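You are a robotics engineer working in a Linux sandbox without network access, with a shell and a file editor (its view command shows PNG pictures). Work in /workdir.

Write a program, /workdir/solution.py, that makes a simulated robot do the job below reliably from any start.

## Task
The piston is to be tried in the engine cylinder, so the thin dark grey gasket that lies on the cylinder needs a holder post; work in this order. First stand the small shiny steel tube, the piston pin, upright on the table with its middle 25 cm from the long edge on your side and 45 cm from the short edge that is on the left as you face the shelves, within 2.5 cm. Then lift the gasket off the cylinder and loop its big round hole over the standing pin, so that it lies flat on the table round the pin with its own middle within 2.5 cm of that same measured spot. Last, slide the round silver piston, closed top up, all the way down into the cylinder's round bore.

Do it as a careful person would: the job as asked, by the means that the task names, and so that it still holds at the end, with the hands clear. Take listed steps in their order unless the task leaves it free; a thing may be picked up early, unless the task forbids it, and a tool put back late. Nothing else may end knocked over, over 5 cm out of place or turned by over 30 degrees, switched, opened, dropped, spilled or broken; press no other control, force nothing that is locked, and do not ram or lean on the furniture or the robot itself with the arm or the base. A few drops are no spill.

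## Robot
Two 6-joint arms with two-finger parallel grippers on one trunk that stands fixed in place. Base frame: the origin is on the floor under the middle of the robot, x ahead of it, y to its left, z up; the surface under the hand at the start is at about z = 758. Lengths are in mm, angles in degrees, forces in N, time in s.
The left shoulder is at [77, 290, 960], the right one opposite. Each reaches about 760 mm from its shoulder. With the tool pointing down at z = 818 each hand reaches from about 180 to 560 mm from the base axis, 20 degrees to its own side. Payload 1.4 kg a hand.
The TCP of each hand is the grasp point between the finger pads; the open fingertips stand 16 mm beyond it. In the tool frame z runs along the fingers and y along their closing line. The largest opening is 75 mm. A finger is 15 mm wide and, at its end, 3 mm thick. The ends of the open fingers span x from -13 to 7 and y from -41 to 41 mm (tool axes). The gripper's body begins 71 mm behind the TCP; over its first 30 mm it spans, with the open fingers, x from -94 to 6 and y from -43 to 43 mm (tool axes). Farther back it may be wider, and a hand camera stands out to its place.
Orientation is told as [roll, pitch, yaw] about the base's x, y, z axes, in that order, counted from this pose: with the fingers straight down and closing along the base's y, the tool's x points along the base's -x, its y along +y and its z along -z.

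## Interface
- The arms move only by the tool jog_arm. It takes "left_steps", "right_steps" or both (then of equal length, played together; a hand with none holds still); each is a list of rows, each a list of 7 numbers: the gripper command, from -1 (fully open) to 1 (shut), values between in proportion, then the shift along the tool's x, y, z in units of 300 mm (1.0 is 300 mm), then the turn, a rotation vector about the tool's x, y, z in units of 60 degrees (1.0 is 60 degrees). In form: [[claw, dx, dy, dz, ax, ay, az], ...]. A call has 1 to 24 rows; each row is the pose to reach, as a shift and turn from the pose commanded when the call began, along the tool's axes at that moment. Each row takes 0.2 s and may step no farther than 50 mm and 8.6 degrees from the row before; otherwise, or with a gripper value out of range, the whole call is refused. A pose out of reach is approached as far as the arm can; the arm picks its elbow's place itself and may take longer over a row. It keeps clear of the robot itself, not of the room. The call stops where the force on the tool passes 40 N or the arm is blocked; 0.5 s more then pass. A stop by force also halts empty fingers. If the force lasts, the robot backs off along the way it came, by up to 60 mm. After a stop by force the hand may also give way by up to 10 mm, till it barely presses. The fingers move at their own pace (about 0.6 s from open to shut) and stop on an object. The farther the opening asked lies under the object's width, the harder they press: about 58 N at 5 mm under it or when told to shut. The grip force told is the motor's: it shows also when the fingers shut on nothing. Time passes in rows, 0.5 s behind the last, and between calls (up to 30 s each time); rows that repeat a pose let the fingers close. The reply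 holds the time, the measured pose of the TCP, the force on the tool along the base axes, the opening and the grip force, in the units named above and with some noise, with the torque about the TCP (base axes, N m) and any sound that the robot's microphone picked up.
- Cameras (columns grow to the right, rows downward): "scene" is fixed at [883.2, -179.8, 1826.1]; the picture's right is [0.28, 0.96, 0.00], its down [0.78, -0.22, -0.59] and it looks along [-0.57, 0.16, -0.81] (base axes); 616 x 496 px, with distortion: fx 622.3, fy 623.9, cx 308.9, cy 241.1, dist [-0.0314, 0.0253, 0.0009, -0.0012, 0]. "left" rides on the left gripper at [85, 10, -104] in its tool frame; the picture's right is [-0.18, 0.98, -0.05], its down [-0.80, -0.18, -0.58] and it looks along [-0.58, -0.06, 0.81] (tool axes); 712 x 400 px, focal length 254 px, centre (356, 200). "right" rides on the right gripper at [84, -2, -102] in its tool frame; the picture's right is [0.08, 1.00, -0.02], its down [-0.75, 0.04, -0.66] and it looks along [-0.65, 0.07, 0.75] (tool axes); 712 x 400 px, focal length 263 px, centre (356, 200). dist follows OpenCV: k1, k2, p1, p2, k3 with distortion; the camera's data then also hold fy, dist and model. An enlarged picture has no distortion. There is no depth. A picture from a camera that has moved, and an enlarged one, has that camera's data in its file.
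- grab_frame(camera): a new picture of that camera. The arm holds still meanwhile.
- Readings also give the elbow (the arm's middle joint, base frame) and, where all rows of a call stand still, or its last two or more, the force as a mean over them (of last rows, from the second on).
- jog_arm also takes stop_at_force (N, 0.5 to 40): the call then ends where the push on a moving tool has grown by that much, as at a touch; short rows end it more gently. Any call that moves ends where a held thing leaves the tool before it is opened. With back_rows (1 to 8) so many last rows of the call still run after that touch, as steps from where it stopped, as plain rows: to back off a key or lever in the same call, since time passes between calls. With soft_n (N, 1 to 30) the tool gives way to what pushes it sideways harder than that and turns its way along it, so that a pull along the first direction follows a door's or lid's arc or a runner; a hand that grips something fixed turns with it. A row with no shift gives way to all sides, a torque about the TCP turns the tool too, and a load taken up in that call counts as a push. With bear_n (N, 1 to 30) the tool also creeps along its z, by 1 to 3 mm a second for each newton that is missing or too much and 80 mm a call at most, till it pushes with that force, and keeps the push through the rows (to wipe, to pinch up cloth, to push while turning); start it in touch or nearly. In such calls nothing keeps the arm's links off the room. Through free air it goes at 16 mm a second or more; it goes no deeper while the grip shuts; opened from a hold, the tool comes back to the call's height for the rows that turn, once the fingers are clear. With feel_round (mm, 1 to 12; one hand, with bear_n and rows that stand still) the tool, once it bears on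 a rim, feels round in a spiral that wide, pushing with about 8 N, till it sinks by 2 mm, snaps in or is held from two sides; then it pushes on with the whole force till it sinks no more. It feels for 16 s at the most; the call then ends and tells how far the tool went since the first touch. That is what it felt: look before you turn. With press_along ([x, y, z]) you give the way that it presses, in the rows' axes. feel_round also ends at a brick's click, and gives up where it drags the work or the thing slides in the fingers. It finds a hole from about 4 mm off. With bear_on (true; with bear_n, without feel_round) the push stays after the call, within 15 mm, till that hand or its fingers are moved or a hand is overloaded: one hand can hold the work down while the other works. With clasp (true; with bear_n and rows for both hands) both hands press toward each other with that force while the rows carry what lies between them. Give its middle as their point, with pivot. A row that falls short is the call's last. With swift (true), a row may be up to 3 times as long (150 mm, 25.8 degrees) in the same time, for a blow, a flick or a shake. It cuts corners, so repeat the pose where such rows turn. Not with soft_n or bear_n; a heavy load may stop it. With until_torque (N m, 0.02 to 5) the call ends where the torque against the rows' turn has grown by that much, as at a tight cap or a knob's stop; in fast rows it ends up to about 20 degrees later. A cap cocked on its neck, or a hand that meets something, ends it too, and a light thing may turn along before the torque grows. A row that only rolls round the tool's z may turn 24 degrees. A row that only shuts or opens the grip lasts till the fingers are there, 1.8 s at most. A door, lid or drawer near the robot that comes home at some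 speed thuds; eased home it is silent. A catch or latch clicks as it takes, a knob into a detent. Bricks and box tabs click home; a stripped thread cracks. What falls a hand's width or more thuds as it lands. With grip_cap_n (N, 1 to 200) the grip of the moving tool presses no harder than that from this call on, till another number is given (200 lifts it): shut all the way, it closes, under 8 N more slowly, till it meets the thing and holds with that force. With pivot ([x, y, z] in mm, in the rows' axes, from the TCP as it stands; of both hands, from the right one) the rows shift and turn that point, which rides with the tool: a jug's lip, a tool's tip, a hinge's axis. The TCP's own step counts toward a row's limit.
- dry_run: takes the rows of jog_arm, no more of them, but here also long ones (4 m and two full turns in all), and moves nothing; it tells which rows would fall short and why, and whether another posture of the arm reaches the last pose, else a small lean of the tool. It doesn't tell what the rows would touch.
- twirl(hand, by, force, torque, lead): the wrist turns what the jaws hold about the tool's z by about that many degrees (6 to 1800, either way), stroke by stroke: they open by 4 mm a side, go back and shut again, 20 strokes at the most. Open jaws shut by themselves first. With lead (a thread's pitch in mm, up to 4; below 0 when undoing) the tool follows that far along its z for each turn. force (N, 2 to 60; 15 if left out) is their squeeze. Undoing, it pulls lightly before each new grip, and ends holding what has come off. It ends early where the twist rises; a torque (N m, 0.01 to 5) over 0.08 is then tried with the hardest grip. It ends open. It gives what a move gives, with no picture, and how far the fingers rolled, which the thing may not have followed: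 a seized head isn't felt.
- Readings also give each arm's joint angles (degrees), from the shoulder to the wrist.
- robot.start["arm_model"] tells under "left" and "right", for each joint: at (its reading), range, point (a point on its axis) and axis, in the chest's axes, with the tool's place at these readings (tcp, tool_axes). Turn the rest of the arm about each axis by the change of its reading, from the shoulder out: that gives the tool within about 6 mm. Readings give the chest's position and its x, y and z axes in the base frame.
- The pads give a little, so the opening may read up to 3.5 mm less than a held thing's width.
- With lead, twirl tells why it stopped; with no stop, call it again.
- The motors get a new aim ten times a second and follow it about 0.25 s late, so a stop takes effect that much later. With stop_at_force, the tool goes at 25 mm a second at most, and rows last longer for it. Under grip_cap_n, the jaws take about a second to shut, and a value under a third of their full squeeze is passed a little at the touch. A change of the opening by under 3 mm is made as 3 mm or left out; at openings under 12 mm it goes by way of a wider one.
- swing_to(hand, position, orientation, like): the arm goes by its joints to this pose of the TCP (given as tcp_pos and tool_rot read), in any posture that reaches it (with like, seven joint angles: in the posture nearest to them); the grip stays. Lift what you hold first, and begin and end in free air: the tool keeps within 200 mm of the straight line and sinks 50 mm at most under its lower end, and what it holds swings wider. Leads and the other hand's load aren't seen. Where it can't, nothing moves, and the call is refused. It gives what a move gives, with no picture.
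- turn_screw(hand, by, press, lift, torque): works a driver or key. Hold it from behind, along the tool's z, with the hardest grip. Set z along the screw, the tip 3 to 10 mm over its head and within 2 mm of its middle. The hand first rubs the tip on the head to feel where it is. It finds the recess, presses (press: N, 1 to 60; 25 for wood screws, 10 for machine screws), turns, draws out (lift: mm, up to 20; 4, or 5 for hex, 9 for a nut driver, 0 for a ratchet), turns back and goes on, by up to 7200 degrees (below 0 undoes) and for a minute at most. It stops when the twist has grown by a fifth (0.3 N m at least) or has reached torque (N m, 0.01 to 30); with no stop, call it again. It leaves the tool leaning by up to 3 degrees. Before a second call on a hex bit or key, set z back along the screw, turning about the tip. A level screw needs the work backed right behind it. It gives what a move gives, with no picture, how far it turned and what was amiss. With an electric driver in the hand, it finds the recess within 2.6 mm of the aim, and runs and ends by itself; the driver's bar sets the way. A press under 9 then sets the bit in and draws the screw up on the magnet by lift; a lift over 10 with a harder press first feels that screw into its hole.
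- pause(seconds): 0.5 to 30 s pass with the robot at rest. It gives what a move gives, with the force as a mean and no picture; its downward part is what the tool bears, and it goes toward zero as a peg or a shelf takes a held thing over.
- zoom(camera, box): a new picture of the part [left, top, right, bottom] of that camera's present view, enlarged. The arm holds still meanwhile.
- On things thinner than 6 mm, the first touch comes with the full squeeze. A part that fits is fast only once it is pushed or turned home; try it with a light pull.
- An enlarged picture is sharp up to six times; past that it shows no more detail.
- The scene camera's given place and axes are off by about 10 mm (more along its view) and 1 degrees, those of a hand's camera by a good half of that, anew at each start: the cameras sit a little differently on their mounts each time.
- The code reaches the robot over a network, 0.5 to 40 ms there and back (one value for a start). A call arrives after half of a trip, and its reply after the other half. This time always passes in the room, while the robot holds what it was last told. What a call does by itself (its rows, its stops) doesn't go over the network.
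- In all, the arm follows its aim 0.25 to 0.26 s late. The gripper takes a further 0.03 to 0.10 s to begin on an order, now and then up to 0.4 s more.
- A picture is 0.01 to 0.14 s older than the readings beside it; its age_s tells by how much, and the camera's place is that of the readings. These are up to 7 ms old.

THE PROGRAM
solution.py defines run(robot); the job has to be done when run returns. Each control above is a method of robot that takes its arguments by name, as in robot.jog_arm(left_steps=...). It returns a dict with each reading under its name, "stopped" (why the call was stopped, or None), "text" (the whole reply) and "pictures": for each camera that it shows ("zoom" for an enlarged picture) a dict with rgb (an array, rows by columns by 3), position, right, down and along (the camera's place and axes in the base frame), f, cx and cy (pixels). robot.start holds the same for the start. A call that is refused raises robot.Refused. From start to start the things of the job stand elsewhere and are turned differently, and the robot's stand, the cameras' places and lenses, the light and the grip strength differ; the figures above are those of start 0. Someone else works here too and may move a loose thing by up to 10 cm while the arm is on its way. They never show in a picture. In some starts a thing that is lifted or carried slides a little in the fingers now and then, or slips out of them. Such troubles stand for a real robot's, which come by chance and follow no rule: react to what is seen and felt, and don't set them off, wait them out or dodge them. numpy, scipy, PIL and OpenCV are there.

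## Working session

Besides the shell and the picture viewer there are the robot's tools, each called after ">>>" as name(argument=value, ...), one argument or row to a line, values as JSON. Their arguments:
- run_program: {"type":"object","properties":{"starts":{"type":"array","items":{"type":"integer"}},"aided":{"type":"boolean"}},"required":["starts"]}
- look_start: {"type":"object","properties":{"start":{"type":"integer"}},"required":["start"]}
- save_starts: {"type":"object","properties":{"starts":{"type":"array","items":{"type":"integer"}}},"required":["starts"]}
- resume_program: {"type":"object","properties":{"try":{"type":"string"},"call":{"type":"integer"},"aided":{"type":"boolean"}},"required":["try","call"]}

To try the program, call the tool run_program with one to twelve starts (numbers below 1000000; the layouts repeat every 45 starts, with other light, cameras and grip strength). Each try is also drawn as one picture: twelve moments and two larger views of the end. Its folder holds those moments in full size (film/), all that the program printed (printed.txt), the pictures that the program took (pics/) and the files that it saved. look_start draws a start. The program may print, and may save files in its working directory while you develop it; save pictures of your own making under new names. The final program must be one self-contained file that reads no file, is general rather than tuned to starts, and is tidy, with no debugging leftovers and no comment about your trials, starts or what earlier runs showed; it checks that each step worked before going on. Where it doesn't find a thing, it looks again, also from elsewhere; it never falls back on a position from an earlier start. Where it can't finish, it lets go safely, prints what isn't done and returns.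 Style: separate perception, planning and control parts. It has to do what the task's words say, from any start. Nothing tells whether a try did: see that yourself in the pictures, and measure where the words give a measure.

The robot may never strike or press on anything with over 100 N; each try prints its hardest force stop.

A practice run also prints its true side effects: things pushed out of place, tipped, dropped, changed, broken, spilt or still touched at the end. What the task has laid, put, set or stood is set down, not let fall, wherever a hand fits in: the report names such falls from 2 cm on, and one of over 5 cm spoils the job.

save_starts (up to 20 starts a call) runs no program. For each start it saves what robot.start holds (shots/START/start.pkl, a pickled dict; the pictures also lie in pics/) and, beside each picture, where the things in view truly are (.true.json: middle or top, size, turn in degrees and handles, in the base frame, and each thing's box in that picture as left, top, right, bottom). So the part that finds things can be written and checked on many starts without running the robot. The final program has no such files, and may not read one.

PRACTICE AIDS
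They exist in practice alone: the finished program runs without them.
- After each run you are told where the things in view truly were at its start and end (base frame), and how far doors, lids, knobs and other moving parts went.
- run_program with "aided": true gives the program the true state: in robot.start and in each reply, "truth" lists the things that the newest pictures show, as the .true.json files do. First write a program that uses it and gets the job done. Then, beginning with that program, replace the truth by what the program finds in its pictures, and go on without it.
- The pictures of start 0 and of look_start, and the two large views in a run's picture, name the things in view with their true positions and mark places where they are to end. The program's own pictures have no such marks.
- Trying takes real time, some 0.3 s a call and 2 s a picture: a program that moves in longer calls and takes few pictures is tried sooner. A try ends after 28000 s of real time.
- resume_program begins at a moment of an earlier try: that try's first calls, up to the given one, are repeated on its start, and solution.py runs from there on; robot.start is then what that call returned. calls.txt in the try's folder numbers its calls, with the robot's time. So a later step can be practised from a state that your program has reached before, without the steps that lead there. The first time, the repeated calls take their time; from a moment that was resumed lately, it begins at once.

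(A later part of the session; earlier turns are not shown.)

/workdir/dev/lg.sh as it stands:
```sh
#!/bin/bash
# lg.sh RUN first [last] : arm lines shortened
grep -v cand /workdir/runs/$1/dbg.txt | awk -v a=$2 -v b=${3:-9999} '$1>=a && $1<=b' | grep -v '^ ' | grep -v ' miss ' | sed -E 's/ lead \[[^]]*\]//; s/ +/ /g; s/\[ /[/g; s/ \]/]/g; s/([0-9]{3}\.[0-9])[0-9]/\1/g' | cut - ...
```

```bash
cd /workdir && cat src/50_control.py src/55_bench.py
```

```text
# ======================================================================================
# Control
# ======================================================================================

class Arm:
    """Moves one hand to true poses.

    Each joint is a spring with friction between its aim and its angle. So an aim leads its joint
    by the friction's lag in the direction of travel, and by what a load or a push takes.
    """

    FRICTION_LAG = np.array([0.14, 0.6, 0.42, 0.24, 0.3, 0.28])
    STIFFNESS = np.radians([80e3, 80e3, 80e3, 10e3, 10e3, 10e3])

    def __init__(self, robot, hand):
        self.robot, self.hand = robot, hand
        self.linkage = Linkage(robot.start, hand)
        self.true = TrueArm(self.linkage, robot.start["pictures"][hand])
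        self.joints = self.aim = self.linkage.home
        self.play, self.strain = np.zeros((2, 6))
        self.opening = self.asked_opening = MAX_OPENING
        self.load = None

    @property
    def pose(self):
        return self.true.tool(self.joints, self.play)

    @property
    def position(self):
        return self.pose[:3, 3]

    @property
    def posture(self):
        return Posture(self.joints, self.play, self.opening)

    @property
    def holds(self):
        """Whether the load is still between the fingers."""
        return self.load is not None and self.opening > 5

    @property
    def held(self):
        """The load, which is kept in the tool frame, as it is in the world."""
        return self.load.moved(self.pose)

    @property
    def work_point(self):
        """The point in the tool frame that is steered and that pushes."""
        return self.load.foot if self.load else PAD_END

    def placing(self, target, above):
        """The tool pose that has the load this far above the target."""
        return shifted(target.frame @ inverse(self.load.frame), above * EZ)

    def play_rows(self, aims, **options):
        """Command a run of joint aims, a row or more to each, and take in the readings."""
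        aims = [aim for start, end in zip([self.aim] + aims, aims) for aim in self.split(start, end)]
        for first in range(0, len(aims), 24):
            batch = aims[first:first + 24]
            origin = inverse(self.linkage.forward(self.aim))
            claw = 1 - 2 * self.asked_opening / MAX_OPENING
            steps = [origin @ self.linkage.forward(aim) for aim in batch]
            rows = [np.r_[claw, s[:3, 3] / 300, turn_vector(s[:3, :3]) / 60].tolist() for s in steps]
            try:
                reply = self.robot.jog_arm(**{self.hand + "_steps": rows}, **options)
            except self.robot.Refused as refusal:
                raise Setback(f"a move was refused ({refusal})") from refusal
            self.take_readings(reply, batch)
            if reply["stopped"]:
                self.regain_aim()
                raise Setback(f"the {self.hand} arm stopped ({reply['stopped']})")

    def regain_aim(self):
        """A stopped call leaves the aim unknown: set it anew to where the arm is."""
        tool = self.linkage.forward(self.joints)
        angles = Rotation.from_matrix(tool[:3, :3] @ TOOL_DOWN).as_euler("xyz", degrees=True)
        self.aim, self.strain = self.joints, np.zeros(6)
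        with contextlib.suppress(self.robot.Refused):
            reply = self.robot.swing_to(hand=self.hand, position=tool[:3, 3].tolist(),
                                        orientation=angles.tolist(),
                                        like=np.insert(self.joints, 2, 0).tolist())
            self.take_readings(reply, [self.aim])

    def split(self, start, end):
        """The aims that lead from one to the next in steps that a row can take."""
        change = difference(self.linkage.forward(end), self.linkage.forward(start))
        count = int(np.ceil(max(length(change[:3]) / 46, length(change[3:]) / 8, 1)))
        return np.linspace(start, end, count + 1)[1:]

    def take_readings(self, reply, aims):
        rotation = Rotation.from_euler("xyz", reply[self.hand + "_tool_rot"], degrees=True)
        read = pose(reply[self.hand + "_tcp_pos"], rotation.as_matrix() @ TOOL_DOWN)
        told = np.array(reply[self.hand + "_joint angles"])[Linkage.JOINTS]
        joints = self.linkage.solve(read, told, slack=20.0)
        joints = told if joints is None else joints
        lag, passing = self.FRICTION_LAG, self.joints
        load_lead = self.lead_for(joints)
        for aim in np.array(aims[:-1]).reshape(-1, 6) - load_lead:
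            following = np.clip(passing, aim - lag, aim + lag)
            self.play = np.clip(self.play + passing - following, -TrueArm.PLAY, TrueArm.PLAY)
            passing = following
        self.play = np.clip(self.play + passing - joints, -TrueArm.PLAY, TrueArm.PLAY)
        self.joints, self.aim = joints, aims[-1]
        self.opening = reply[self.hand + "_width"]
        dbg('  ', self.hand[0], reply['time'], carry(self.pose, self.work_point), 'lead', self.aim - joints, 'F', np.array(reply[self.hand + "_ft_force"]), 'w', self.opening, reply[self.hand + '_gripper_force'], reply['stopped'] or '')  #DBG

    def lead_for(self, joints, push=0.0):
        """How far the aims must lead the joints to bear the load and to push with a force (N)."""
        tool, points, axes = self.linkage.chain(joints)
        force = push + (self.load.weight if self.load else 0.0) * EZ
        return np.cross(axes, carry(tool, self.work_point) - points) @ force / self.STIFFNESS

    def line(self, start, seed, goal, stride, stray):
        """Joint angles along a straight line, one set to a row; None if it leaves the reach."""
        change, path = difference(goal, start), [seed]
        count = int(np.ceil(max(length(change[:3]) / stride, length(change[3:]) * 4 / stride, 1)))
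        for i in range(count):
            waypoint = nudged(start, change * (i + 1) / count)
            path.append(self.true.solve(waypoint, path[-1], self.play, slack=2.0, stray=stray))
            if path[-1] is None:
                return None
        return path[1:]

    def follow(self, path, push=0.0, keep_lead=False):
        """Go through the joint angles. With keep_lead, the lead that is unaccounted for stays."""
        extra = keep_lead * (self.aim - self.joints - self.strain - self.lead_for(self.joints))
        aims = []
        pushes = np.broadcast_to(push, (len(path), 3))
        for before, joints, push in zip([self.joints] + path, path, pushes):
            share = np.clip(np.abs(joints - before) / 0.15, 0, 1) ** 2
            sliding = 0.85 * self.FRICTION_LAG * np.sign(joints - before)
            self.strain = self.strain + share * (sliding - self.strain)
            aims.append(joints + self.strain + self.lead_for(joints, push) + extra)
        self.play_rows(aims + aims[-1:] * 2)

    def move(self, goal, stride=10.0, push=0.0, keep_lead=False, stray=1.0):
        """Go straight to the goal. At the end of the reach, the tool may tip by `stray`."""
        path = self.line(self.pose, self.joints, goal, stride, stray)
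        if path is None:
            raise Setback(f"the {self.hand} arm cannot reach along its way")
        self.follow(path, push, keep_lead)

    def trace(self, course):
        """Go through pairs of tool pose and push."""
        path = [self.joints]
        for goal, _ in course:
            path.append(self.true.solve(goal, path[-1], self.play, slack=2.0, stray=3.0))
            if path[-1] is None:
                raise Setback(f"the {self.hand} arm cannot reach along its way")
        self.follow(path[1:], [push for _, push in course])

    def rise(self, height, stride=8.0):
        self.move(shifted(self.pose, height * EZ), stride, stray=20.0)

    def press(self, push=0.0):
        """Stay in place and ease the push up, or down, to this force."""
        self.strain = np.zeros(6)
        self.play_rows(list(np.linspace(self.aim, self.joints + self.lead_for(self.joints, push), 5)))

    def miss(self, goal):
        return carry(goal, self.work_point) - carry(self.pose, self.work_point)

    def settle(self, goal, within=0.6):
        """Go to the goal. The wrist, which sticks the least, takes out the last level error."""
        self.move(goal, 6.0)
        for _ in range(3):
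            if length(self.miss(goal)) > 3:
                self.move(goal, 4.0, keep_lead=True)
        for _ in range(6):
            miss = self.miss(goal)[:2]
            dbg('     miss', self.miss(goal), difference(goal, self.pose)[3:])  #DBG
            if length(miss) < within:
                break
            tool, points, axes = self.linkage.chain(self.joints)
            slopes = joint_slopes(carry(tool, self.work_point), points, axes)[:2, 3:5]
            step = np.r_[0, 0, 0, np.linalg.solve(slopes.T @ slopes + 0.3 * np.eye(2),
                                                  slopes.T @ miss), 0]
            resting = self.joints + self.lead_for(self.joints)
            way = np.sign(step) * (np.abs(step) > 0.08)
            self.strain = way * np.maximum(way * (self.aim - resting), 0.6 * self.FRICTION_LAG)
            self.play_rows([resting + self.strain + 0.8 * step] * 2)

    def lower(self, goal, step=3.0):
        """Go down to the goal by steps. True if the hand is held up before it gets there."""
        shortfall = 0.0
        for _ in range(40):
            left = -self.miss(goal)[2]
            if left < 1 or shortfall > 3.5:
                break
            next_left = max(left - step, 0)
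            self.move(shifted(goal, next_left * EZ), 3.0, keep_lead=True)
            behind = -self.miss(goal)[2] - next_left
            shortfall = shortfall + behind if behind > 0.6 * (left - next_left) else 0.0
        return shortfall > 3.5

    def set_opening(self, opening, squeeze=200.0):
        self.asked_opening = float(np.clip(opening, 0, MAX_OPENING))
        self.play_rows([self.aim] * 3, grip_cap_n=squeeze)


class Cameras:
    """Takes pictures with the hands' cameras and gives them their true poses."""

    def __init__(self, robot, arms):
        self.robot = robot
        self.survey = Survey({arm.hand: arm.true for arm in arms})

    def view(self, arm, picture):
        station = Station(arm.hand, picture, arm.posture)
        self.survey.place(station)
        view = View(station, picture)
        for hull in gripper_hulls(arm.opening):
            view.hide(carry(station.pose @ arm.true.tool_in_camera, hull), 3)
        return view

    def find_fingers(self, arm):
        picture = self.robot.start["pictures"][arm.hand]
        view = View(Station(arm.hand, picture), picture)
        arm.true.tool_in_camera = find_fingers([view], arm.true.stated_mount)

    def look(self, arm):
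        return self.view(arm, self.robot.grab_frame(camera=arm.hand)["pictures"][arm.hand])

    def close_up(self, arm, points, margin=15.0):
        """An enlarged picture of the points, as far as they are in view."""
        wide = self.robot.start["pictures"][arm.hand]
        size = np.array(wide["rgb"].shape[1::-1])
        local = carry(inverse(arm.true.camera(arm.posture)[0]), points)
        depth = np.maximum(local[:, 2:], 20) / wide["f"]
        low = ((local[:, :2] - margin) / depth).min(0) + (wide["cx"], wide["cy"])
        high = ((local[:, :2] + margin) / depth).max(0) + (wide["cx"], wide["cy"])
        half = size / 2 * np.clip(((high - low) / size).max(), 1 / 5, 1)
        middle = np.clip((low + high) / 2, half, size - half)
        box = np.r_[middle - half, middle + half].round().astype(int).tolist()
        return self.view(arm, self.robot.zoom(camera=arm.hand, box=box)["pictures"]["zoom"])


# ======================================================================================
# The bench: what is where
# ======================================================================================

TOUR = {"left": [(330, 250, 980, 0, 0, 0), (400, 400, 1000, 35, 5, 0), (380, 420, 980, 85, 0, 0),
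                 (400, 230, 960, 55, 5, -15), (560, 250, 930, 10, 25, 0),
                 (600, 100, 940, -25, 40, 0), (450, 80, 930, -10, 10, -15),
                 (360, 40, 940, -80, 5, 0), (330, 120, 920, -30, -10, 0)],
        "right": [(330, -180, 980, 0, 0, 0), (330, -80, 920, -15, -8, 0), (400, -20, 940, 20, 5, 15),
                  (380, -100, 970, 85, 0, 0), (450, -70, 940, 70, 15, -10),
                  (580, -80, 940, 25, 35, 0), (500, -180, 930, 5, 15, -10)]}
PARKING = {"left": pose((230, 480, 1020), attitude(45, 10)),
           "right": pose((230, -480, 1020), attitude(-45, 10))}
WORK_AREA = (120, -400), (820, 480)
PLAUSIBLE, CONVINCING = 0.4, 0.6


def around(place, radius):
    return place[:2] - radius, place[:2] + radius


class Bench:
    """Knows where things are, moves the hands among them, and looks again when in doubt."""

    def __init__(self, robot):
        self.arms = [Arm(robot, hand) for hand in HANDS]
        self.cameras = Cameras(robot, self.arms)
        self.things, self.corner = {}, None
        self.measured, self.handled, self.missing = set(), set(), set()
        self.tours = 0

    @property
    def surveyed(self):
        return self.corner is not None and len(self.things) == 4

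    @property
    def spot(self):
        return carry(self.corner, (SPOT_FROM_SHORT_EDGE, SPOT_FROM_LONG_EDGE, 0))

    @property
    def rests(self):
        """The heights of the table and of the cylinder's deck."""
        return TABLE_Z, TABLE_Z + self.things[CYLINDER].height

    def all_but(self, *shapes):
        return [thing for shape, thing in self.things.items() if shape not in shapes]

    def park(self, arm):
        if length(arm.position - PARKING[arm.hand][:3, 3]) > 60:
            arm.follow(route(arm, PARKING[arm.hand], self.all_but()))

    def go(self, arm, goal):
        for other in self.arms:
            if other is not arm:
                self.park(other)
        arm.follow(route(arm, goal, self.all_but(arm.load and arm.load.shape)))

    def tour(self):
        """Wide views of the table from many places, which differ from tour to tour."""
        views, aside = [], 25 * bool(self.tours) * level(140.0 * self.tours)
        self.tours += 1
        for arm in self.arms:
            for *place, yaw, lean, side in TOUR[arm.hand]:
                outward = level(bearing(arm, place + aside) - 90)
                goals = (pose(place + aside, turn(tip * outward) @ attitude(yaw, lean, side))
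                         for tip in range(0, 32, 4))
                goal = next((goal for goal in goals if reach(arm, goal) is not None), None)
                if goal is not None:
                    with contextlib.suppress(Setback):
                        self.go(arm, goal)
                        views.append(self.cameras.look(arm))
                        self.cameras.survey.add(views[-1], rough=True)
        self.cameras.survey.polish()
        return views

    def survey(self):
        """Calibrate the hands, and find the table's corner and the things."""
        for arm in self.arms:
            self.cameras.find_fingers(arm)
        views = self.tour()
        if self.corner is None:
            self.corner = find_table_corner(views)
        for shape in (PIN, PISTON, GASKET):
            for thing in self.candidates(shape, views, WORK_AREA)[:1]:
                self.note(thing)
        if not self.surveyed:
            raise Setback("the table's edges and the parts do not all show")

    def note(self, thing):
        """Keep a thing's place. Till the gasket is handled, it also tells the cylinder's."""
        self.things[thing.shape] = thing
        if (thing.shape is GASKET and GASKET not in self.handled and not thing.on_table
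                and PISTON in self.things):
            deck = shifted(thing.frame, -thing.height * EZ)
            self.things[CYLINDER] = Thing(CYLINDER, deck, self.things[PISTON].scale)
        return thing

    def seen(self, shape):
        """The thing, provided that the last search for it has found it."""
        if shape in self.missing:
            raise Setback(f"the {shape.name} is not to be found")
        return self.things[shape]

    def at_rest(self, thing):
        """The thing level on the table or on the deck, if it is nearly so."""
        for z in self.rests:
            if thing.tilt < 8 and abs(thing.foot[2] - z) < 8:
                return thing.levelled.moved(pose((z + thing.height - thing.top[2]) * EZ))
        return thing

    def candidates(self, shape, views, region):
        """What looks like this shape in the views, the likeliest first."""
        if shape in self.measured:
            known = self.things[shape]
            found = [replace(thing, stretch=known.stretch) for z in self.rests
                     for thing in search(shape, views, region, [(z + known.height, [known.scale])])]
            found += search_fallen(known, views, region) if shape in self.handled else []
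        else:
            levels = usual_levels(shape, CYLINDER.height * (shape is GASKET))
            found = search(shape, views, region, levels)
        return strongest_apart([thing for thing in found if thing.support > PLAUSIBLE], 4)

    def look_closely(self, thing):
        """Wide views and close-ups of a thing from two sides."""
        place, wide, close = thing.skin.mean(0) + thing.height / 2 * thing.axis, [], []
        for swing in (35, -35):
            arm, goal = viewpoint(self.arms, place, self.all_but(), swing)
            self.go(arm, goal)
            wide.append(self.cameras.look(arm))
            self.cameras.survey.add(wide[-1], rough=False)
            close.append(self.cameras.close_up(arm, thing.skin))
            close[-1].station = wide[-1].station
        return wide, close

    def measure(self, thing, views):
        """The thing fitted to close-ups; level unless it clearly fits better tilted."""
        thing, new_pin = self.at_rest(thing), thing.shape is PIN and PIN not in self.measured
        guesses = [thing] + [scan(thing, view, 12) for view in views]
        found = best_supported(rated(fit(guess, views, shift=(5, 5, 2), size=0.04 * new_pin), views)
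                               for guess in guesses)
        tilted = rated(fit(found, views, 5.0, shift=(5, 5, 5), tilt=6), views)
        dbg('MEASURE', thing.shape.name, found.top, found.top - thing.top, found.yaw, found.scale, found.support, faintest_circle(found, views), 'tilted', tilted.tilt, tilted.support)  #DBG
        if new_pin:
            return replace(found, stretch=(found.top[2] - TABLE_Z) / found.height)
        return tilted if tilted.support > found.support + 0.15 * thing.level else found

    def inspect(self, thing):
        """The thing as close looks show it, or None if they do not; and their wide views."""
        wide, close = self.look_closely(thing)
        if thing.shape is PISTON and in_bore(thing, self.things[CYLINDER]):
            cylinder = self.measure(self.things[CYLINDER], close)
            found = piston_in_bore(thing, cylinder, close)
            dbg('BORE', found.foot - cylinder.foot, found.tilt, found.support)  #DBG
            if found.support > CONVINCING:
                self.note(cylinder)
                return found, wide
        found = self.measure(thing, close)
        if found.support < CONVINCING or found.level and faintest_circle(found, close) < 0.3:
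            return None, wide
        return with_tongues(found, close) if found.shape is PISTON and found.level else found, wide

    def find(self, shape):
        """Look where the thing was last seen, then round about, then over the whole table."""
        def first_confirmed(views, region):
            inspected = (self.inspect(guess)[0] for guess in self.candidates(shape, views, region))
            return next(filter(None, inspected), None)

        self.missing.add(shape)
        found, views = self.inspect(self.things[shape])
        found = (found or first_confirmed(views, around(self.things[shape].top, 190))
                 or first_confirmed(self.tour(), WORK_AREA))
        if found:
            self.missing.remove(shape)
            self.measured.add(shape)
            self.note(found)
        return found

    def free_places(self, thing):
        """Bare places on the table, off the spot and easy to reach; the nearest to the thing first."""
        places = [place for place in self.cameras.survey.bare_places(60)
                  if carry(inverse(self.corner), place)[:2].min() > 70
                  and length(place - self.spot) > 170
                  and all(other.distance(place) > 85 for other in self.all_but(thing.shape))
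                  and any(240 < length((place - arm.linkage.points[0])[:2]) < 420 for arm in self.arms)]
        return sorted(places, key=lambda place: length(place - thing.top))[:24:4]

    def glance(self, arm, thing):
        """The thing as one close look from where the hand is shows it."""
        view = self.cameras.close_up(arm, thing.skin)
        if arm.load:
            view.hide(arm.held.skin, 6)
        found = refit(thing, view, (3, 3, 1.5), spin=4)
        dbg('GLANCE', thing.shape.name, found.top, found.top - thing.top, found.yaw, found.support)  #DBG
        if found.support < CONVINCING:
            raise Setback(f"the {thing.shape.name} is not where it was")
        return self.note(found)

    def check_hold(self, arm):
        """Look how the load sits in the fingers; returns the view."""
        view = self.cameras.close_up(arm, arm.held.skin)
        held = refit(arm.held, view, (3, 3, 3), spin=10)
        tilted = refit(held, view, (6, 6, 6), tilt=6, spin=10)
        if max(held.support, tilted.support) < 0.7:
            tilted = refit(arm.held, view, (9, 9, 9), tilt=22, spin=22, starts=150)
        dbg('HOLD', held.shape.name, held.top - arm.held.top, held.yaw - arm.held.yaw, held.support, 'tilted', tilted.top - arm.held.top, (tilted.axis - held.axis)[:2] * 57.3, tilted.support)  #DBG
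        if tilted.support > held.support + (-0.05 if held.shape is PISTON else 0.08):
            held = tilted
        if held.support > 0.5:
            arm.load = held.moved(inverse(arm.pose))
        return view
```

```bash
cd /workdir && cat src/60_job.py
```

```text
# ======================================================================================
# The job
# ======================================================================================

class Handler:
    """Picks things up, puts them down and slides them, checking each move by sight and touch."""

    def __init__(self, bench):
        self.bench = bench
        self.refuge = None
        self.pinches = 0

    def approach(self, grip, thing, within):
        """Bring the fingers to just above the thing, looking again on the way."""
        bench, arm, outward = self.bench, grip.arm, way_out(grip.on(thing))
        near = thing.skin if thing.shape.barrel else carry(thing.frame, [grip.tool[:3, 3] * [1, 1, 0]])
        depth = (near @ outward).max() - (fingertips(grip.on(thing)) @ outward).min()
        arm.set_opening(grip.opening)
        bench.go(arm, grip.on(thing, depth + 20))
        thing = bench.glance(arm, thing)
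        arm.settle(grip.on(thing, depth + 5), within)
        bench.handled.add(thing.shape)
        return thing

    def pick_up(self, thing, grip, refuge):
        """Take the thing; should anything go wrong, it will be put down at the refuge."""
        arm, name, self.refuge = grip.arm, thing.shape.name, refuge
        thing = self.approach(grip, thing, np.clip((grip.opening - grip.width) / 8, 0.5, 1.5))
        if thing.shape is GASKET and thing.on_table:
            self.pinches += 1
            roll = turn((-1, 0, 1)[self.pinches % 3] * EX)
            arm.move(grip.on(thing, -3) @ pose(rotation=roll), 3.0)
            arm.press(-5 * EZ)
        else:
            arm.move(grip.on(thing), 6.0)
            if arm.miss(grip.on(thing))[2] < -1.5:
                arm.lower(grip.on(thing))
            if arm.miss(grip.on(thing))[2] < -4.5:
                raise Setback(f"the fingers do not get round the {name}")
        arm.set_opening(0, grip.squeeze)
        if abs(arm.opening - grip.width + 1) > 4.5:
            raise Setback(f"the fingers have not closed on the {name}")
        aside = carry(inverse(arm.pose) @ grip.on(thing), PAD_END)[1]
        arm.load = thing.moved(pose(-aside * EY) @ inverse(arm.pose))
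        arm.rise(20, 4.0)
        self.bench.check_hold(arm)

    def put_down(self, arm, target):
        """Carry the load over the target and lower it till it rests there."""
        clear = 18 + PIN.height * 1.1 * (target.shape is GASKET)
        self.bench.go(arm, arm.placing(target, clear))
        self.bench.check_hold(arm)
        lowest = min(fingertips(arm.placing(target, 0))[:, 2].min() - TABLE_Z, 0)
        arm.settle(arm.placing(target, 7 - lowest), 2.0)
        arm.lower(arm.placing(target, -10), 2.5)
        self.let_go(arm, max(clear, 50))
        self.bench.note(target)

    def transfer(self, name, options):
        thing, grip, target = best_transfer(name, options)
        self.pick_up(thing, grip, target)
        self.put_down(grip.arm, target)

    def stand(self, thing, places):
        """Stand the pin or the piston at one of the places, or else lay it where that is easier."""
        bench, others = self.bench, self.bench.all_but(thing.shape)
        grips = pin_grips if thing.shape is PIN else piston_grips
        ends = [thing, thing.flipped] if thing.shape is PIN and not thing.level else [thing]

        def options(targets):
            return (option for end in ends
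                    for option in transfers(end, grips(bench.arms, end), targets, others))

        righting = easiest(options(upright_at(places, others)))
        if righting[0] or thing.level:
            self.transfer(thing.shape.name, [righting])
        else:
            self.transfer(thing.shape.name, options(lying_at(bench.free_places(thing), others)))

    def set_aside(self, thing):
        places = self.bench.free_places(thing)
        if thing.shape is GASKET:
            self.transfer_gasket(upright_at(places, self.bench.all_but(GASKET), -GASKET_MIDDLE[0]))
        else:
            self.stand(thing, places)

    def let_go(self, arm, rise):
        """Ease the strain, open the fingers a little and draw them away upward."""
        wider = 26 if arm.load and arm.load.shape is PIN else 12
        if arm.load:
            self.bench.note(arm.held)
        arm.load = None
        arm.press(0.0)
        arm.set_opening(arm.opening + wider)
        arm.rise(rise)

    def free_hands(self):
        """Put down what is still held, and bring the fingers clear."""
        for arm in self.bench.arms:
            with contextlib.suppress(Setback):
                if arm.holds:
                    self.put_down(arm, self.refuge)
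            with contextlib.suppress(Setback):
                if arm.holds:
                    arm.lower(shifted(arm.pose, (TABLE_Z - 5 - arm.held.bottom) * EZ))
            if arm.load and not arm.holds:
                self.bench.note(arm.held.moved(pose((TABLE_Z - arm.held.bottom) * EZ)))
                arm.load = None
            with contextlib.suppress(Setback):
                if arm.load or arm.position[2] < TABLE_Z + 160:
                    self.let_go(arm, 50)

    def transfer_gasket(self, targets):
        """Slide the gasket to where the fingers can take it, if need be, and carry it to a target."""
        bench = self.bench
        gasket, cylinder, walls = bench.things[GASKET], bench.things[CYLINDER], GASKET_WALLS

        def options(walls, way=np.zeros(3)):
            slid = bench.things[GASKET].moved(pose(way))
            return transfers(slid, gasket_grips(bench.arms, slid, walls), targets,
                             bench.all_but(GASKET), 70)

        def merit(walls, way):
            room, choice = easiest(options(walls, way))
            return room and 300 + 50 * room - angle_between(choice[1].tool[:3, 2], -EZ) - length(way)

        if gasket.level and not gasket.on_table:
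            wall = max((180, 135, -135), key=lambda wall: merit([wall], overhang(gasket, cylinder, wall)))
            walls = [wall]
            for slides in itertools.count():
                way = overhang(bench.things[GASKET], bench.things[CYLINDER], wall)
                dbg('SLIDE', wall, way)  #DBG
                if way @ level(bench.things[GASKET].yaw + wall) < 6:
                    break
                if slides == 3:
                    raise Setback("the gasket does not slide")
                self.slide_gasket(way, cylinder.at(GASKET_MIDDLE))
        elif gasket.on_table and not easiest(options(walls))[0]:
            ways = [span * level(yaw) for span in (40, 80, 130) for yaw in range(0, 360, 30)]
            ways = [way for way in ways if all(stands_free(gasket.moved(pose(part)), bench.all_but(GASKET))
                                               for part in np.linspace(way / 4, way, 4))]
            way = max(ways, key=lambda way: merit(walls, way) or -way[0], default=-40 * EX)
            self.slide_gasket(way, gasket.top + 3 * way)
        self.transfer("gasket", options(walls))

    def slide_gasket(self, way, over):
        """Press the shut fingertips on the gasket and draw it along."""
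        bench, gasket = self.bench, self.bench.things[GASKET]
        options = transfers(gasket, sliding_touches(bench.arms, gasket, way, over),
                            lambda *_: [gasket.moved(pose(way))], bench.all_but(GASKET), 25)
        touch = best_transfer("gasket", options)[1]
        arm = touch.arm
        gasket = self.approach(touch, gasket, 2.0)
        arm.move(touch.on(gasket, -4), 3.0)
        start = arm.pose
        arm.press(-6 * EZ)
        push, goal = -6 * EZ, shifted(arm.pose, 1.1 * way)
        for _ in range(6):
            arm.move(goal, 3.0, push, stray=5)
            miss = arm.miss(goal) * [1, 1, 0]
            if length(miss) < 3 or arm.miss(goal)[2] > 6:
                break
            push = push + 0.13 * miss
        moved = -arm.miss(start) * [1, 1, 0]
        arm.press(-3 * EZ)
        arm.press(0.0)
        arm.move(shifted(start, moved + 25 * EZ), stray=10)
        view = bench.cameras.close_up(arm, bench.note(gasket.moved(pose(0.9 * moved))).skin)
        found = search(GASKET, [view], around(gasket.top + moved / 2, 60 + length(way) / 2),
                       [(gasket.top[2], [gasket.scale])])
        dbg('SLID', [(t.top - gasket.top, t.support) for t in found[:1]])  #DBG
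        if not found or found[0].support < PLAUSIBLE:
            raise Setback("the gasket is out of sight")
        bench.note(found[0])

    def work_piston_in(self, arm, aside):
        """One try at the bore. If it fails, the piston is held just above it again."""
        bench = self.bench
        arm.settle(Entry(arm, bench.things[CYLINDER]).tool(11), 2.5)
        view = bench.check_hold(arm)
        arm.load = with_tongues(arm.held, [view]).moved(inverse(arm.pose))
        entry = Entry(arm, bench.glance(arm, bench.things[CYLINDER]), aside)
        say = lambda t: dbg('ENTRY', t, (arm.held.foot - entry.mouth) @ turn(entry.way * EZ), entry.tilt, wrapped(entry.way))  #DBG
        arm.settle(entry.hovering(9), 1.5)
        arm.trace(entry.dipping())
        say('dip')  #DBG
        entry.take_touch()
        arm.trace(entry.rolling(entry.TILT - 2))
        say('lean')  #DBG
        for _ in range(3):
            arm.trace(entry.rolling(-1))
            bench.check_hold(arm)
            say('roll')  #DBG
            if entry.depth > 3.5 or entry.tilt < 0.5:
                break
        stalls = 0
        while entry.depth > 1.5 and entry.finger_room > 3 and stalls < 3:
            before = entry.depth
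            arm.trace(entry.wobbling(1.5 + stalls / 2))
            if entry.depth < before + 1:
                stalls += 1
                bench.check_hold(arm)
            say('wobble')  #DBG
        arm.press(0.0)
        if entry.depth > PAST_TONGUES:
            return True
        for _ in range(3):
            if entry.depth > 1.5:
                arm.trace(entry.wobbling(1.5, downward=-1))
        arm.move(entry.tool(11), 4.0, stray=10)
        return False

    def push_piston_home(self, piston):
        """Press on the middle of a piston that has stuck on its way down."""
        bench = self.bench
        below_deck = bench.things[CYLINDER].top[2] - piston.top[2]
        piston = piston.levelled
        sunk = piston.moved(pose(min(below_deck - 8, -5) * EZ))
        options = transfers(piston, touches(bench.arms, piston, [piston.top]), lambda *_: [sunk],
                            bench.all_but(PISTON, CYLINDER))
        touch = best_transfer("piston", options)[1]
        arm, above = touch.arm, touch.on(piston, max(below_deck, 0) + 20)
        arm.set_opening(0)
        bench.go(arm, above)
        arm.settle(touch.on(piston, 5), 1.5)
        for force in (4, 8, 16):
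            if not arm.lower(touch.on(sunk)):
                break
            arm.press(-force * EZ)
            arm.press(0.0)
        arm.move(above, 6.0, stray=10)


class Job:
    """The three steps, each with its check."""

    ROUNDS, REPEATS = 24, 5

    def __init__(self, robot):
        self.bench = Bench(robot)
        self.handler = Handler(self.bench)
        self.steps = {"stand the pin on the spot": (self.pin_stands, self.stand_pin),
                      "loop the gasket over the pin": (self.gasket_is_looped, self.loop_gasket),
                      "slide the piston into the bore": (self.piston_is_home, self.insert_piston)}
        self.undone = list(self.steps)
        self.gasket_laid = False

    def work(self):
        """Do the first step that is not seen to be done, till all of them are."""
        setbacks = []
        for _ in range(self.ROUNDS):
            try:
                if not self.bench.surveyed:
                    self.bench.survey()
                self.undone = list(self.steps)
                while self.undone and self.steps[self.undone[0]][0]():
                    self.undone.pop(0)
                dbg('UNDONE', self.undone[:1])  #DBG
                if not self.undone:
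                    return
                self.steps[self.undone[0]][1]()
            except Setback as setback:
                print(f"Setback: {setback}.")
                dbg('SETBACK', setback)  #DBG
                self.handler.free_hands()
                setbacks.append(str(setback))
                if setbacks.count(str(setback)) == self.REPEATS:
                    return

    def finish(self):
        self.handler.free_hands()
        for arm in sorted(self.bench.arms, key=lambda arm: -arm.position[2]):
            with contextlib.suppress(Setback):
                self.bench.park(arm)
        print("Not done: " + "; ".join(self.undone) + "." if self.undone else "The job is done.")

    def off_spot(self, place):
        return length((place - self.bench.spot)[:2])

    def pin_stands(self):
        pin = self.bench.find(PIN)
        return pin and pin.on_table and self.off_spot(pin.top) < 0.55 * SPOT_TOLERANCE

    def stand_pin(self):
        bench, self.gasket_laid = self.bench, False
        for shape in (GASKET, PISTON):
            thing = bench.find(shape) if shape in bench.handled else bench.things.get(shape)
            if thing and thing.bottom < TABLE_Z + 30 and thing.distance(bench.spot) < 55:
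                return self.handler.set_aside(thing)
        return self.handler.stand(bench.seen(PIN), [bench.spot])

    def gasket_is_looped(self):
        gasket, pin = self.bench.find(GASKET), self.bench.seen(PIN)
        return (gasket and self.gasket_laid and gasket.on_table
                and length((gasket.top - pin.top)[:2]) < gasket.radius
                and self.off_spot(gasket.at(GASKET_MIDDLE)) < 0.7 * SPOT_TOLERANCE)

    def loop_gasket(self):
        """The pin ends between the middle of the gasket's hole and the middle of its outline."""
        pin = self.bench.seen(PIN)
        self.bench.seen(GASKET)
        self.gasket_laid = False
        place = np.r_[(pin.top + self.bench.spot)[:2] / 2, TABLE_Z]
        self.handler.transfer_gasket(upright_at([place], self.bench.all_but(GASKET),
                                                offset=-0.7 * GASKET_MIDDLE[0]))
        self.gasket_laid = True

    def piston_is_home(self):
        piston, cylinder = self.bench.find(PISTON), self.bench.things[CYLINDER]
        return piston and in_bore(piston, cylinder) and piston.foot[2] < cylinder.foot[2] + 5

    def insert_piston(self):
        bench, handler = self.bench, self.handler
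        piston, cylinder = bench.seen(PISTON), bench.things[CYLINDER]
        if in_bore(piston, cylinder) and piston.foot[2] < cylinder.top[2] - PAST_TONGUES:
            return handler.push_piston_home(piston)
        if not piston.on_table:
            return handler.set_aside(piston)
        bench.find(CYLINDER)
        mouth = bench.seen(CYLINDER).top
        target = replace(piston, frame=pose(mouth + (piston.height - 8) * EZ))
        options = transfers(piston, piston_grips(bench.arms, piston),
                            lambda grip, _: turned(grip, target, mouth), bench.all_but(PISTON), 26)
        _, grip, target = best_transfer("piston", options)
        handler.pick_up(piston, grip, refuge=piston)
        bench.go(grip.arm, grip.arm.placing(target, 26))
        for aside in (0, 0, 0, 90):
            if handler.work_piston_in(grip.arm, aside):
                return handler.let_go(grip.arm, 40)
            if angle_between(grip.arm.load.axis, grip.tool[2, :3]) > 6:
                break
        raise Setback("the piston does not enter the bore")


def run(robot):
    job = Job(robot)
    try:
        job.work()
    finally:
        job.finish()
```

>>> run_program(
  starts=[1,4,29,0,11,12,13,14,15,16,18,19],
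  aided=true,
)

```text
start 1: the program ran to its end; ended at 367 s after 185 calls; force stops 0; side effects: none; picture: runs/036_start1/film.png
truly, at the start (base frame, mm): wrist pin middle [534.0, 172.0, 790.0], turned 7.0 degrees; folding table top top [652.0, -284.0, 767.0], turned -89.0 degrees; steel head gasket middle [414.0, -117.0, 839.0], turned -89.0 degrees; piston middle [221.0, -44.0, 787.0], turned 81.0 degrees; cylinder bore top [414.0, -102.0, 767.0], turned -101.0 degrees; engine cylinder middle [414.0, -105.0, 802.0], turned -89.0 degrees; cylinder stud middle [587.0, 508.0, 771.0], turned -86.0 degrees; cylinder stud middle [587.0, 546.0, 771.0], turned -90.0 degrees; cylinder stud middle [593.0, 526.0, 771.0], turned -88.0 degrees; cylinder stud middle [593.0, 565.0, 771.0], turned -92.0 degrees; head nut middle [683.0, -40.0, 771.0], turned -57.0 degrees; head nut middle [654.0, 87.0, 771.0], turned 27.0 degrees
truly, at the end (base frame, mm): wrist pin middle [437.0, 175.0, 790.0], turned 4.0 degrees; folding table top top [652.0, -284.0, 767.0], turned -89.0 degrees; steel head gasket middle [439.0, 177.0, 767.0], turned 47.0 degrees; piston middle [412.0, -102.0, 787.0], turned 53.0 degrees; cylinder bore top [412.0, -102.0, 767.0], turned -98.0 degrees; steel rule middle [584.0, -489.0, 768.0], turned -163.0 degrees
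truly, parts that move: small torque wrench setting grip turns from 0 (shut) to 270 (open) degrees: 0 at the start, 0 to 0 on the way, 0 at the end
The job is done.

start 4: the program did not end by itself; ended at 313 s after 154 calls; force stops 0; side effects: piston is still touched; picture: runs/036_start4/film.png
truly, at the start (base frame, mm): wrist pin middle [728.0, 71.0, 777.0], turned 168.0 degrees; folding table top top [610.0, -339.0, 754.0], turned -96.0 degrees; steel head gasket middle [570.0, -163.0, 828.0], turned -96.0 degrees; piston middle [408.0, -41.0, 775.0], turned 124.0 degrees; cylinder bore top [572.0, -148.0, 754.0], turned -108.0 degrees; engine cylinder middle [572.0, -152.0, 790.0], turned -96.0 degrees; cylinder stud middle [641.0, 454.0, 758.0], turned -93.0 degrees; cylinder stud middle [645.0, 494.0, 758.0], turned -97.0 degrees; cylinder stud middle [649.0, 474.0, 758.0], turned -95.0 degrees; short socket middle [564.0, -416.0, 768.0], turned -86.0 degrees; cylinder stud middle [653.0, 512.0, 758.0], turned -99.0 degrees
truly, at the end (base frame, mm): wrist pin middle [452.0, 140.0, 777.0], turned 162.0 degrees; folding table top top [610.0, -339.0, 754.0], turned -96.0 degrees; steel head gasket middle [456.0, 139.0, 755.0], turned -66.0 degrees; piston middle [570.0, -150.0, 860.0], turned 104.0 degrees; cylinder bore top [572.0, -148.0, 754.0], turned -108.0 degrees; engine cylinder middle [572.0, -152.0, 790.0], turned -96.0 degrees; head nut middle [817.0, -52.0, 758.0], turned -27.0 degrees; short socket middle [564.0, -416.0, 768.0], turned -86.0 degrees; head nut middle [840.0, -91.0, 758.0], turned -26.0 degrees; roller weight pack middle [843.0, -200.0, 770.0]; parts cleaner can middle [636.0, -467.0, 844.0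], turned -21.0 degrees; head nut middle [885.0, -107.0, 758.0], turned -154.0 degrees; can lid middle [636.0, -467.0, 936.0], turned -21.0 degrees; head nut middle [865.0, 4.0, 758.0], turned -115.0 degrees; steel rule middle [536.0, -515.0, 755.0], turned 176.0 degrees; small torque wrench setting grip middle [459.0, -711.0, 771.0], turned to 0.0 degrees (shut 0.0, open 270.0)
truly, parts that move: small torque wrench setting grip turns from 0 (shut) to 270 (open) degrees: 0 at the start, 0 to 0 on the way, 0 at the end

start 29: the program ran to its end; ended at 389 s after 200 calls; force stops 0; side effects: none; picture: runs/036_start29/film.png
truly, at the start (base frame, mm): wrist pin middle [736.0, 45.0, 774.0], turned -173.0 degrees; folding table top top [646.0, -376.0, 752.0], turned -95.0 degrees; steel head gasket middle [602.0, -201.0, 820.0], turned -95.0 degrees; piston middle [429.0, -69.0, 771.0], turned -116.0 degrees; engine cylinder middle [603.0, -190.0, 786.0], turned -95.0 degrees
truly, at the end (base frame, mm): wrist pin middle [470.0, 98.0, 774.0], turned -174.0 degrees; folding table top top [646.0, -376.0, 752.0], turned -95.0 degrees; steel head gasket middle [473.0, 93.0, 753.0], turned -70.0 degrees; piston middle [600.0, -188.0, 771.0], turned -137.0 degrees; cylinder bore top [600.0, -188.0, 753.0], turned -103.0 degrees; short socket middle [589.0, -479.0, 766.0], turned -71.0 degrees; steel rule middle [569.0, -576.0, 753.0], turned -162.0 degrees
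The job is done.

start 0: the program ran to its end; ended at 440 s after 225 calls; force stops 0; side effects: none; picture: runs/036_start0/film.png
truly, at the start (base frame, mm): wrist pin middle [491.0, 84.0, 782.0], turned 175.0 degrees; folding table top top [580.0, -342.0, 758.0], turned -92.0 degrees; steel head gasket middle [354.0, -162.0, 825.0], turned -92.0 degrees; piston middle [257.0, -20.0, 776.0], turned -75.0 degrees; cylinder bore top [355.0, -147.0, 758.0], turned -104.0 degrees; engine cylinder middle [354.0, -150.0, 791.0], turned -92.0 degrees; head nut middle [587.0, 10.0, 762.0], turned 36.0 degrees; head nut middle [630.0, -42.0, 762.0], turned -28.0 degrees; short socket middle [522.0, -466.0, 771.0], turned -119.0 degrees; can lid middle [615.0, -467.0, 940.0], turned -17.0 degrees; head nut middle [623.0, 18.0, 762.0], turned -30.0 degrees; parts cleaner can middle [615.0, -467.0, 847.0], turned -17.0 degrees; spark plug middle [663.0, 301.0, 833.0], turned -102.0 degrees; steel rule middle [519.0, -522.0, 759.0], turned 180.0 degrees; cylinder head middle [659.0, 285.0, 791.0], turned -102.0 degrees; head nut middle [677.0, 16.0, 762.0], turned -128.0 degrees
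truly, at the end (base frame, mm): 
truly, parts that move: small torque wrench setting grip turns from 0 (shut) to 270 (open) degrees: 0 at the start, 0 to 0 on the way, 0 at the end
The job is done.

start 11: the program ran to its end; ended at 389 s after 211 calls; force stops 0; side effects: none; picture: runs/036_start11/film.png
truly, at the start (base frame, mm): wrist pin middle [675.0, 301.0, 779.0], turned -178.0 degrees; folding table top top [708.0, -174.0, 756.0], turned -83.0 degrees; steel head gasket middle [549.0, 29.0, 823.0], turned -83.0 degrees; piston middle [302.0, 98.0, 775.0], turned -59.0 degrees; engine cylinder middle [548.0, 41.0, 789.0], turned -83.0 degrees
truly, at the end (base frame, mm): wrist pin middle [446.0, 260.0, 779.0], turned 174.0 degrees; folding table top top [708.0, -174.0, 756.0], turned -83.0 degrees; steel head gasket middle [449.0, 262.0, 757.0], turned 40.0 degrees; piston middle [546.0, 44.0, 775.0], turned -49.0 degrees; cylinder stud middle [560.0, 607.0, 760.0], turned -80.0 degrees; cylinder stud middle [556.0, 644.0, 760.0], turned -84.0 degrees; cylinder stud middle [564.0, 627.0, 760.0], turned -82.0 degrees
The job is done.

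start 12: the program ran to its end; ended at 380 s after 185 calls; force stops 0; side effects: none; picture: runs/036_start12/film.png
truly, at the start (base frame, mm): wrist pin middle [615.0, -74.0, 791.0], turned -71.0 degrees; folding table top top [625.0, -377.0, 769.0], turned -96.0 degrees; steel head gasket middle [555.0, -199.0, 844.0], turned -96.0 degrees; piston middle [368.0, -176.0, 790.0], turned -80.0 degrees; cylinder bore top [556.0, -183.0, 770.0], turned -108.0 degrees; engine cylinder middle [556.0, -187.0, 806.0], turned -96.0 degrees; cylinder stud middle [653.0, 416.0, 773.0], turned -93.0 degrees; cylinder stud middle [657.0, 456.0, 773.0], turned -97.0 degrees; cylinder stud middle [661.0, 435.0, 773.0], turned -95.0 degrees; cylinder stud middle [665.0, 473.0, 773.0], turned -99.0 degrees; steel rule middle [513.0, -516.0, 770.0], turned -136.0 degrees; can lid middle [651.0, -504.0, 952.0], turned -21.0 degrees; short socket middle [559.0, -524.0, 783.0], turned -149.0 degrees
truly, at the end (base frame, mm): wrist pin middle [469.0, 100.0, 791.0], turned -62.0 degrees; folding table top top [625.0, -377.0, 769.0], turned -96.0 degrees; steel head gasket middle [471.0, 98.0, 770.0], turned -24.0 degrees; piston middle [554.0, -183.0, 790.0], turned -149.0 degrees; steel rule middle [513.0, -516.0, 770.0], turned -136.0 degrees; short socket middle [559.0, -524.0, 783.0], turned -149.0 degrees; can lid middle [651.0, -504.0, 952.0], turned -21.0 degrees; small torque wrench setting grip middle [475.0, -750.0, 786.0], turned to 0.0 degrees (shut 0.0, open 270.0); small ratchet middle [590.0, -598.0, 779.0], turned -167.0 degrees; parts cleaner can middle [651.0, -504.0, 859.0], turned -21.0 degrees
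truly, parts that move: small torque wrench setting grip turns from 0 (shut) to 270 (open) degrees: 0 at the start, 0 to 0 on the way, 0 at the end
The job is done.

start 13: the program ran to its end; ended at 464 s after 232 calls; force stops 0; side effects: none; picture: runs/036_start13/film.png
truly, at the start (base frame, mm): wrist pin middle [607.0, 188.0, 779.0], turned -150.0 degrees; folding table top top [653.0, -231.0, 758.0], turned -89.0 degrees; steel head gasket middle [514.0, -29.0, 829.0], turned -89.0 degrees; piston middle [272.0, 44.0, 777.0], turned 137.0 degrees; engine cylinder middle [513.0, -17.0, 793.0], turned -89.0 degrees; short socket middle [615.0, -318.0, 771.0], turned -114.0 degrees
truly, at the end (base frame, mm): wrist pin middle [436.0, 222.0, 779.0], turned -153.0 degrees; folding table top top [653.0, -231.0, 758.0], turned -89.0 degrees; steel head gasket middle [436.0, 224.0, 758.0], turned 33.0 degrees; piston middle [513.0, -12.0, 777.0], turned 162.0 degrees; small torque wrench setting grip middle [552.0, -620.0, 774.0], turned to 0.0 degrees (shut 0.0, open 270.0); steel rule middle [576.0, -413.0, 759.0], turned 177.0 degrees
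truly, parts that move: small torque wrench setting grip turns from 0 (shut) to 270 (open) degrees: 0 at the start, 0 to 0 on the way, 0 at the end
Setback: the piston is not where it was.
The job is done.

start 14: the program ran to its end; ended at 472 s after 234 calls; force stops 0; side effects: none; picture: runs/036_start14/film.png
truly, at the start (base frame, mm): wrist pin middle [642.0, 228.0, 792.0], turned 172.0 degrees; folding table top top [621.0, -226.0, 768.0], turned -88.0 degrees; steel head gasket middle [559.0, -58.0, 836.0], turned -88.0 degrees; piston middle [364.0, -5.0, 787.0], turned 171.0 degrees; engine cylinder middle [558.0, -46.0, 802.0], turned -88.0 degrees; steel rule middle [519.0, -379.0, 768.0], turned -126.0 degrees
truly, at the end (base frame, mm): wrist pin middle [401.0, 226.0, 792.0], turned 166.0 degrees; folding table top top [621.0, -226.0, 768.0], turned -88.0 degrees; steel head gasket middle [402.0, 221.0, 768.0], turned -103.0 degrees; piston middle [554.0, -44.0, 787.0], turned -129.0 degrees; steel rule middle [519.0, -379.0, 768.0], turned -126.0 degrees; small torque wrench setting grip middle [524.0, -616.0, 784.0], turned to 0.0 degrees (shut 0.0, open 270.0); short socket middle [579.0, -379.0, 781.0], turned -114.0 degrees
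truly, parts that move: small torque wrench setting grip turns from 0 (shut) to 270 (open) degrees: 0 at the start, 0 to 0 on the way, 0 at the end
Setback: the piston is not where it was.
The job is done.

start 15: the program ran to its end; ended at 374 s after 189 calls; force stops 0; side effects: none; picture: runs/036_start15/film.png
truly, at the start (base frame, mm): wrist pin middle [466.0, -24.0, 784.0], turned -144.0 degrees; folding table top top [603.0, -370.0, 759.0], turned -95.0 degrees; steel head gasket middle [429.0, -184.0, 830.0], turned -95.0 degrees; piston middle [226.0, -102.0, 779.0], turned 104.0 degrees; engine cylinder middle [430.0, -173.0, 794.0], turned -95.0 degrees; short socket middle [511.0, -484.0, 773.0], turned -133.0 degrees; can lid middle [632.0, -497.0, 942.0], turned -20.0 degrees; parts cleaner can middle [632.0, -497.0, 849.0], turned -20.0 degrees
truly, at the end (base frame, mm): wrist pin middle [433.0, 104.0, 784.0], turned -134.0 degrees; folding table top top [603.0, -370.0, 759.0], turned -95.0 degrees; steel head gasket middle [440.0, 105.0, 760.0], turned -4.0 degrees; piston middle [430.0, -168.0, 779.0], turned 33.0 degrees; cylinder bore top [430.0, -168.0, 760.0], turned -103.0 degrees; short socket middle [511.0, -484.0, 773.0], turned -133.0 degrees; steel rule middle [512.0, -559.0, 760.0], turned -162.0 degrees; can lid middle [632.0, -497.0, 942.0], turned -20.0 degrees; engine cylinder middle [430.0, -172.0, 794.0], turned -91.0 degrees; small torque wrench setting grip middle [462.0, -746.0, 776.0], turned to 0.0 degrees (shut 0.0, open 270.0); small ratchet middle [574.0, -592.0, 769.0], turned -166.0 degrees
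truly, parts that move: small torque wrench setting grip turns from 0 (shut) to 270 (open) degrees: 0 at the start, 0 to 0 on the way, 0 at the end
The job is done.

start 16: the program ran to its end; ended at 372 s after 191 calls; force stops 0; side effects: none; picture: runs/036_start16/film.png
truly, at the start (base frame, mm): wrist pin middle [550.0, 21.0, 785.0], turned -46.0 degrees; folding table top top [618.0, -261.0, 761.0], turned -87.0 degrees; steel head gasket middle [408.0, -102.0, 836.0], turned -87.0 degrees; piston middle [258.0, -123.0, 782.0], turned -147.0 degrees; engine cylinder middle [408.0, -90.0, 798.0], turned -87.0 degrees; short socket middle [551.0, -372.0, 775.0], turned -97.0 degrees; head nut middle [632.0, 14.0, 765.0], turned -79.0 degrees; head nut middle [676.0, 125.0, 765.0], turned -30.0 degrees; can lid middle [664.0, -383.0, 943.0], turned -12.0 degrees; spark plug middle [652.0, 358.0, 840.0], turned -2.0 degrees; head nut middle [676.0, 29.0, 765.0], turned -114.0 degrees
truly, at the end (base frame, mm): 
truly, parts that move: small torque wrench setting grip turns from 0 (shut) to 270 (open) degrees: 0 at the start, 0 to 0 on the way, 0 at the end
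The job is done.

start 18: the program ran to its end; ended at 369 s after 189 calls; force stops 0; side effects: none; picture: runs/036_start18/film.png
truly, at the start (base frame, mm): wrist pin middle [549.0, 2.0, 774.0], turned 68.0 degrees; folding table top top [637.0, -247.0, 751.0], turned -86.0 degrees; steel head gasket middle [409.0, -90.0, 823.0], turned -86.0 degrees; piston middle [287.0, -17.0, 771.0], turned -113.0 degrees; engine cylinder middle [408.0, -79.0, 786.0], turned -86.0 degrees; head nut middle [611.0, 63.0, 755.0], turned -45.0 degrees; head nut middle [633.0, 116.0, 755.0], turned -33.0 degrees; spark plug middle [646.0, 377.0, 832.0], turned -44.0 degrees; cylinder head middle [657.0, 365.0, 787.0], turned -44.0 degrees; head nut middle [698.0, 91.0, 759.0], turned -63.0 degrees; short socket middle [582.0, -376.0, 765.0], turned -50.0 degrees; cylinder stud middle [530.0, 541.0, 755.0], turned -83.0 degrees; nut dish middle [761.0, 185.0, 772.0], turned -74.0 degrees
truly, at the end (base frame, mm): wrist pin middle [400.0, 203.0, 774.0], turned 86.0 degrees; folding table top top [637.0, -247.0, 751.0], turned -86.0 degrees; steel head gasket middle [400.0, 200.0, 752.0], turned -107.0 degrees; piston middle [408.0, -75.0, 771.0], turned -133.0 degrees; cylinder bore top [408.0, -75.0, 751.0], turned -99.0 degrees; small torque wrench setting grip middle [553.0, -639.0, 768.0], turned to 0.0 degrees (shut 0.0, open 270.0); short socket middle [582.0, -376.0, 765.0], turned -50.0 degrees
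truly, parts that move: small torque wrench setting grip turns from 0 (shut) to 270 (open) degrees: 0 at the start, 0 to 0 on the way, 0 at the end
The job is done.

start 19: the program ran to its end; ended at 376 s after 192 calls; force stops 0; side effects: none; picture: runs/036_start19/film.png
truly, at the start (base frame, mm): wrist pin middle [536.0, 105.0, 777.0], turned 0.0 degrees; folding table top top [679.0, -257.0, 755.0], turned -90.0 degrees; steel head gasket middle [544.0, -31.0, 822.0], turned -90.0 degrees; piston middle [252.0, 3.0, 774.0], turned 25.0 degrees; engine cylinder middle [543.0, -18.0, 789.0], turned -90.0 degrees; short socket middle [593.0, -383.0, 769.0], turned -127.0 degrees
truly, at the end (base frame, mm): 
truly, parts that move: small torque wrench setting grip turns from 0 (shut) to 270 (open) degrees: 0 at the start, 0 to 0 on the way, 0 at the end
The job is done.
```

```bash
cd /workdir; ls runs/036_start4; cat runs/036_start4/printed.txt; tail -5 runs/036_start4/calls.txt | cut -c1-300; dev/lg.sh 036_start4 140 | tail -40; for d in runs/036_*; do echo $d $(tail -1 $d/dbg.txt); done; free -m
```

```text
calls.txt
dbg.txt
film
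film.png
pics
printed.txt
solution.py
150 309.3 s jog_arm
151 310.6 s jog_arm
152 312.0 s jog_arm
153 312.0 s zoom
154 312.9 s zoom
140 r 284.9 [231.2 -482.1 1003.9] F [-0.9 2.5 -1.] w 29.1 0.1 
141 l 290.3 [384.4 33.2 849.2] F [-3.6 3.6 0.6] w 75.0 0.0 
142 l 292.3 [411.5 -48.05 824.1] F [-2.2 2.3 2.2] w 75.0 0.0 
143 GLANCE piston [411.1 -51.26 800.5] [0.88 -2.15 0.47] 38.98 0.82
144 l 294.5 [411.3 -51.53 808.9] F [0.5 -0.2 1.2] w 75.0 0.0 
145 l 296.5 [410.5 -49.18 781.4] F [0.6 0.6 2.3] w 75.0 0.0 
146 l 297.8 [410.6 -48.85 781.7] F [1.2 0.4 3.1] w 69.2 54.6 
147 l 299.9 [411.2 -48.99 778.] F [3.5 -2.6 -3.2] w 69.2 54.7 
148 TRUTH {'piston': ([407.0, -39.0, 792.0], 124.0, 0)}
148 HOLD piston [-0.61 0.88 -0.72] 6.86 0.85 tilted [-0.65 0.72 -0.73] [-0.11 -0.17] 0.85
149 l 306.3 [534.6 -147.7 854.8] F [-10.8 8.3 -1.5] w 69.2 54.9 
150 l 309.3 [572.8 -163.3 854.0] F [-7.9 4.7 -2.] w 69.2 55.2 
151 l 310.6 [572.3 -162.9 848.1] F [7.5 -6.4 -0.6] w 69.2 55.2 
152 l 312.0 [572.8 -161.5 843.6] F [-1.6 0.3 -1.3] w 69.2 55.4 
153 TRUTH {'piston': ([570.0, -150.0, 860.0], 104.0, 0)}
153 HOLD piston [-2.5 2.05 0.05] -8.82 0.97 tilted [-2.35 0.99 -0.05] [-0.09 -0.4] 0.94
153 tongue 1 0.93 0.06 1.0
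runs/036_start0 225 real 848.73 cpu 63.31
runs/036_start1 185 real 683.07 cpu 50.8
runs/036_start11 211 real 773.21 cpu 56.36
runs/036_start12 185 real 717.2 cpu 60.32
runs/036_start13 232 real 856.54 cpu 61.26
runs/036_start14 234 real 856.95 cpu 63.31
runs/036_start15 189 real 721.7 cpu 54.21
runs/036_start16 191 real 721.36 cpu 54.79
runs/036_start18 189 real 717.31 cpu 52.12
runs/036_start19 192 real 728.28 cpu 57.6
runs/036_start29 200 real 734.23 cpu 63.72
runs/036_start4 153 tongue 1 0.93 0.06 1.0
               total        used        free      shared  buff/cache   available
Mem:            3984         341        3654          13         216        3643
Swap:              0           0           0
```

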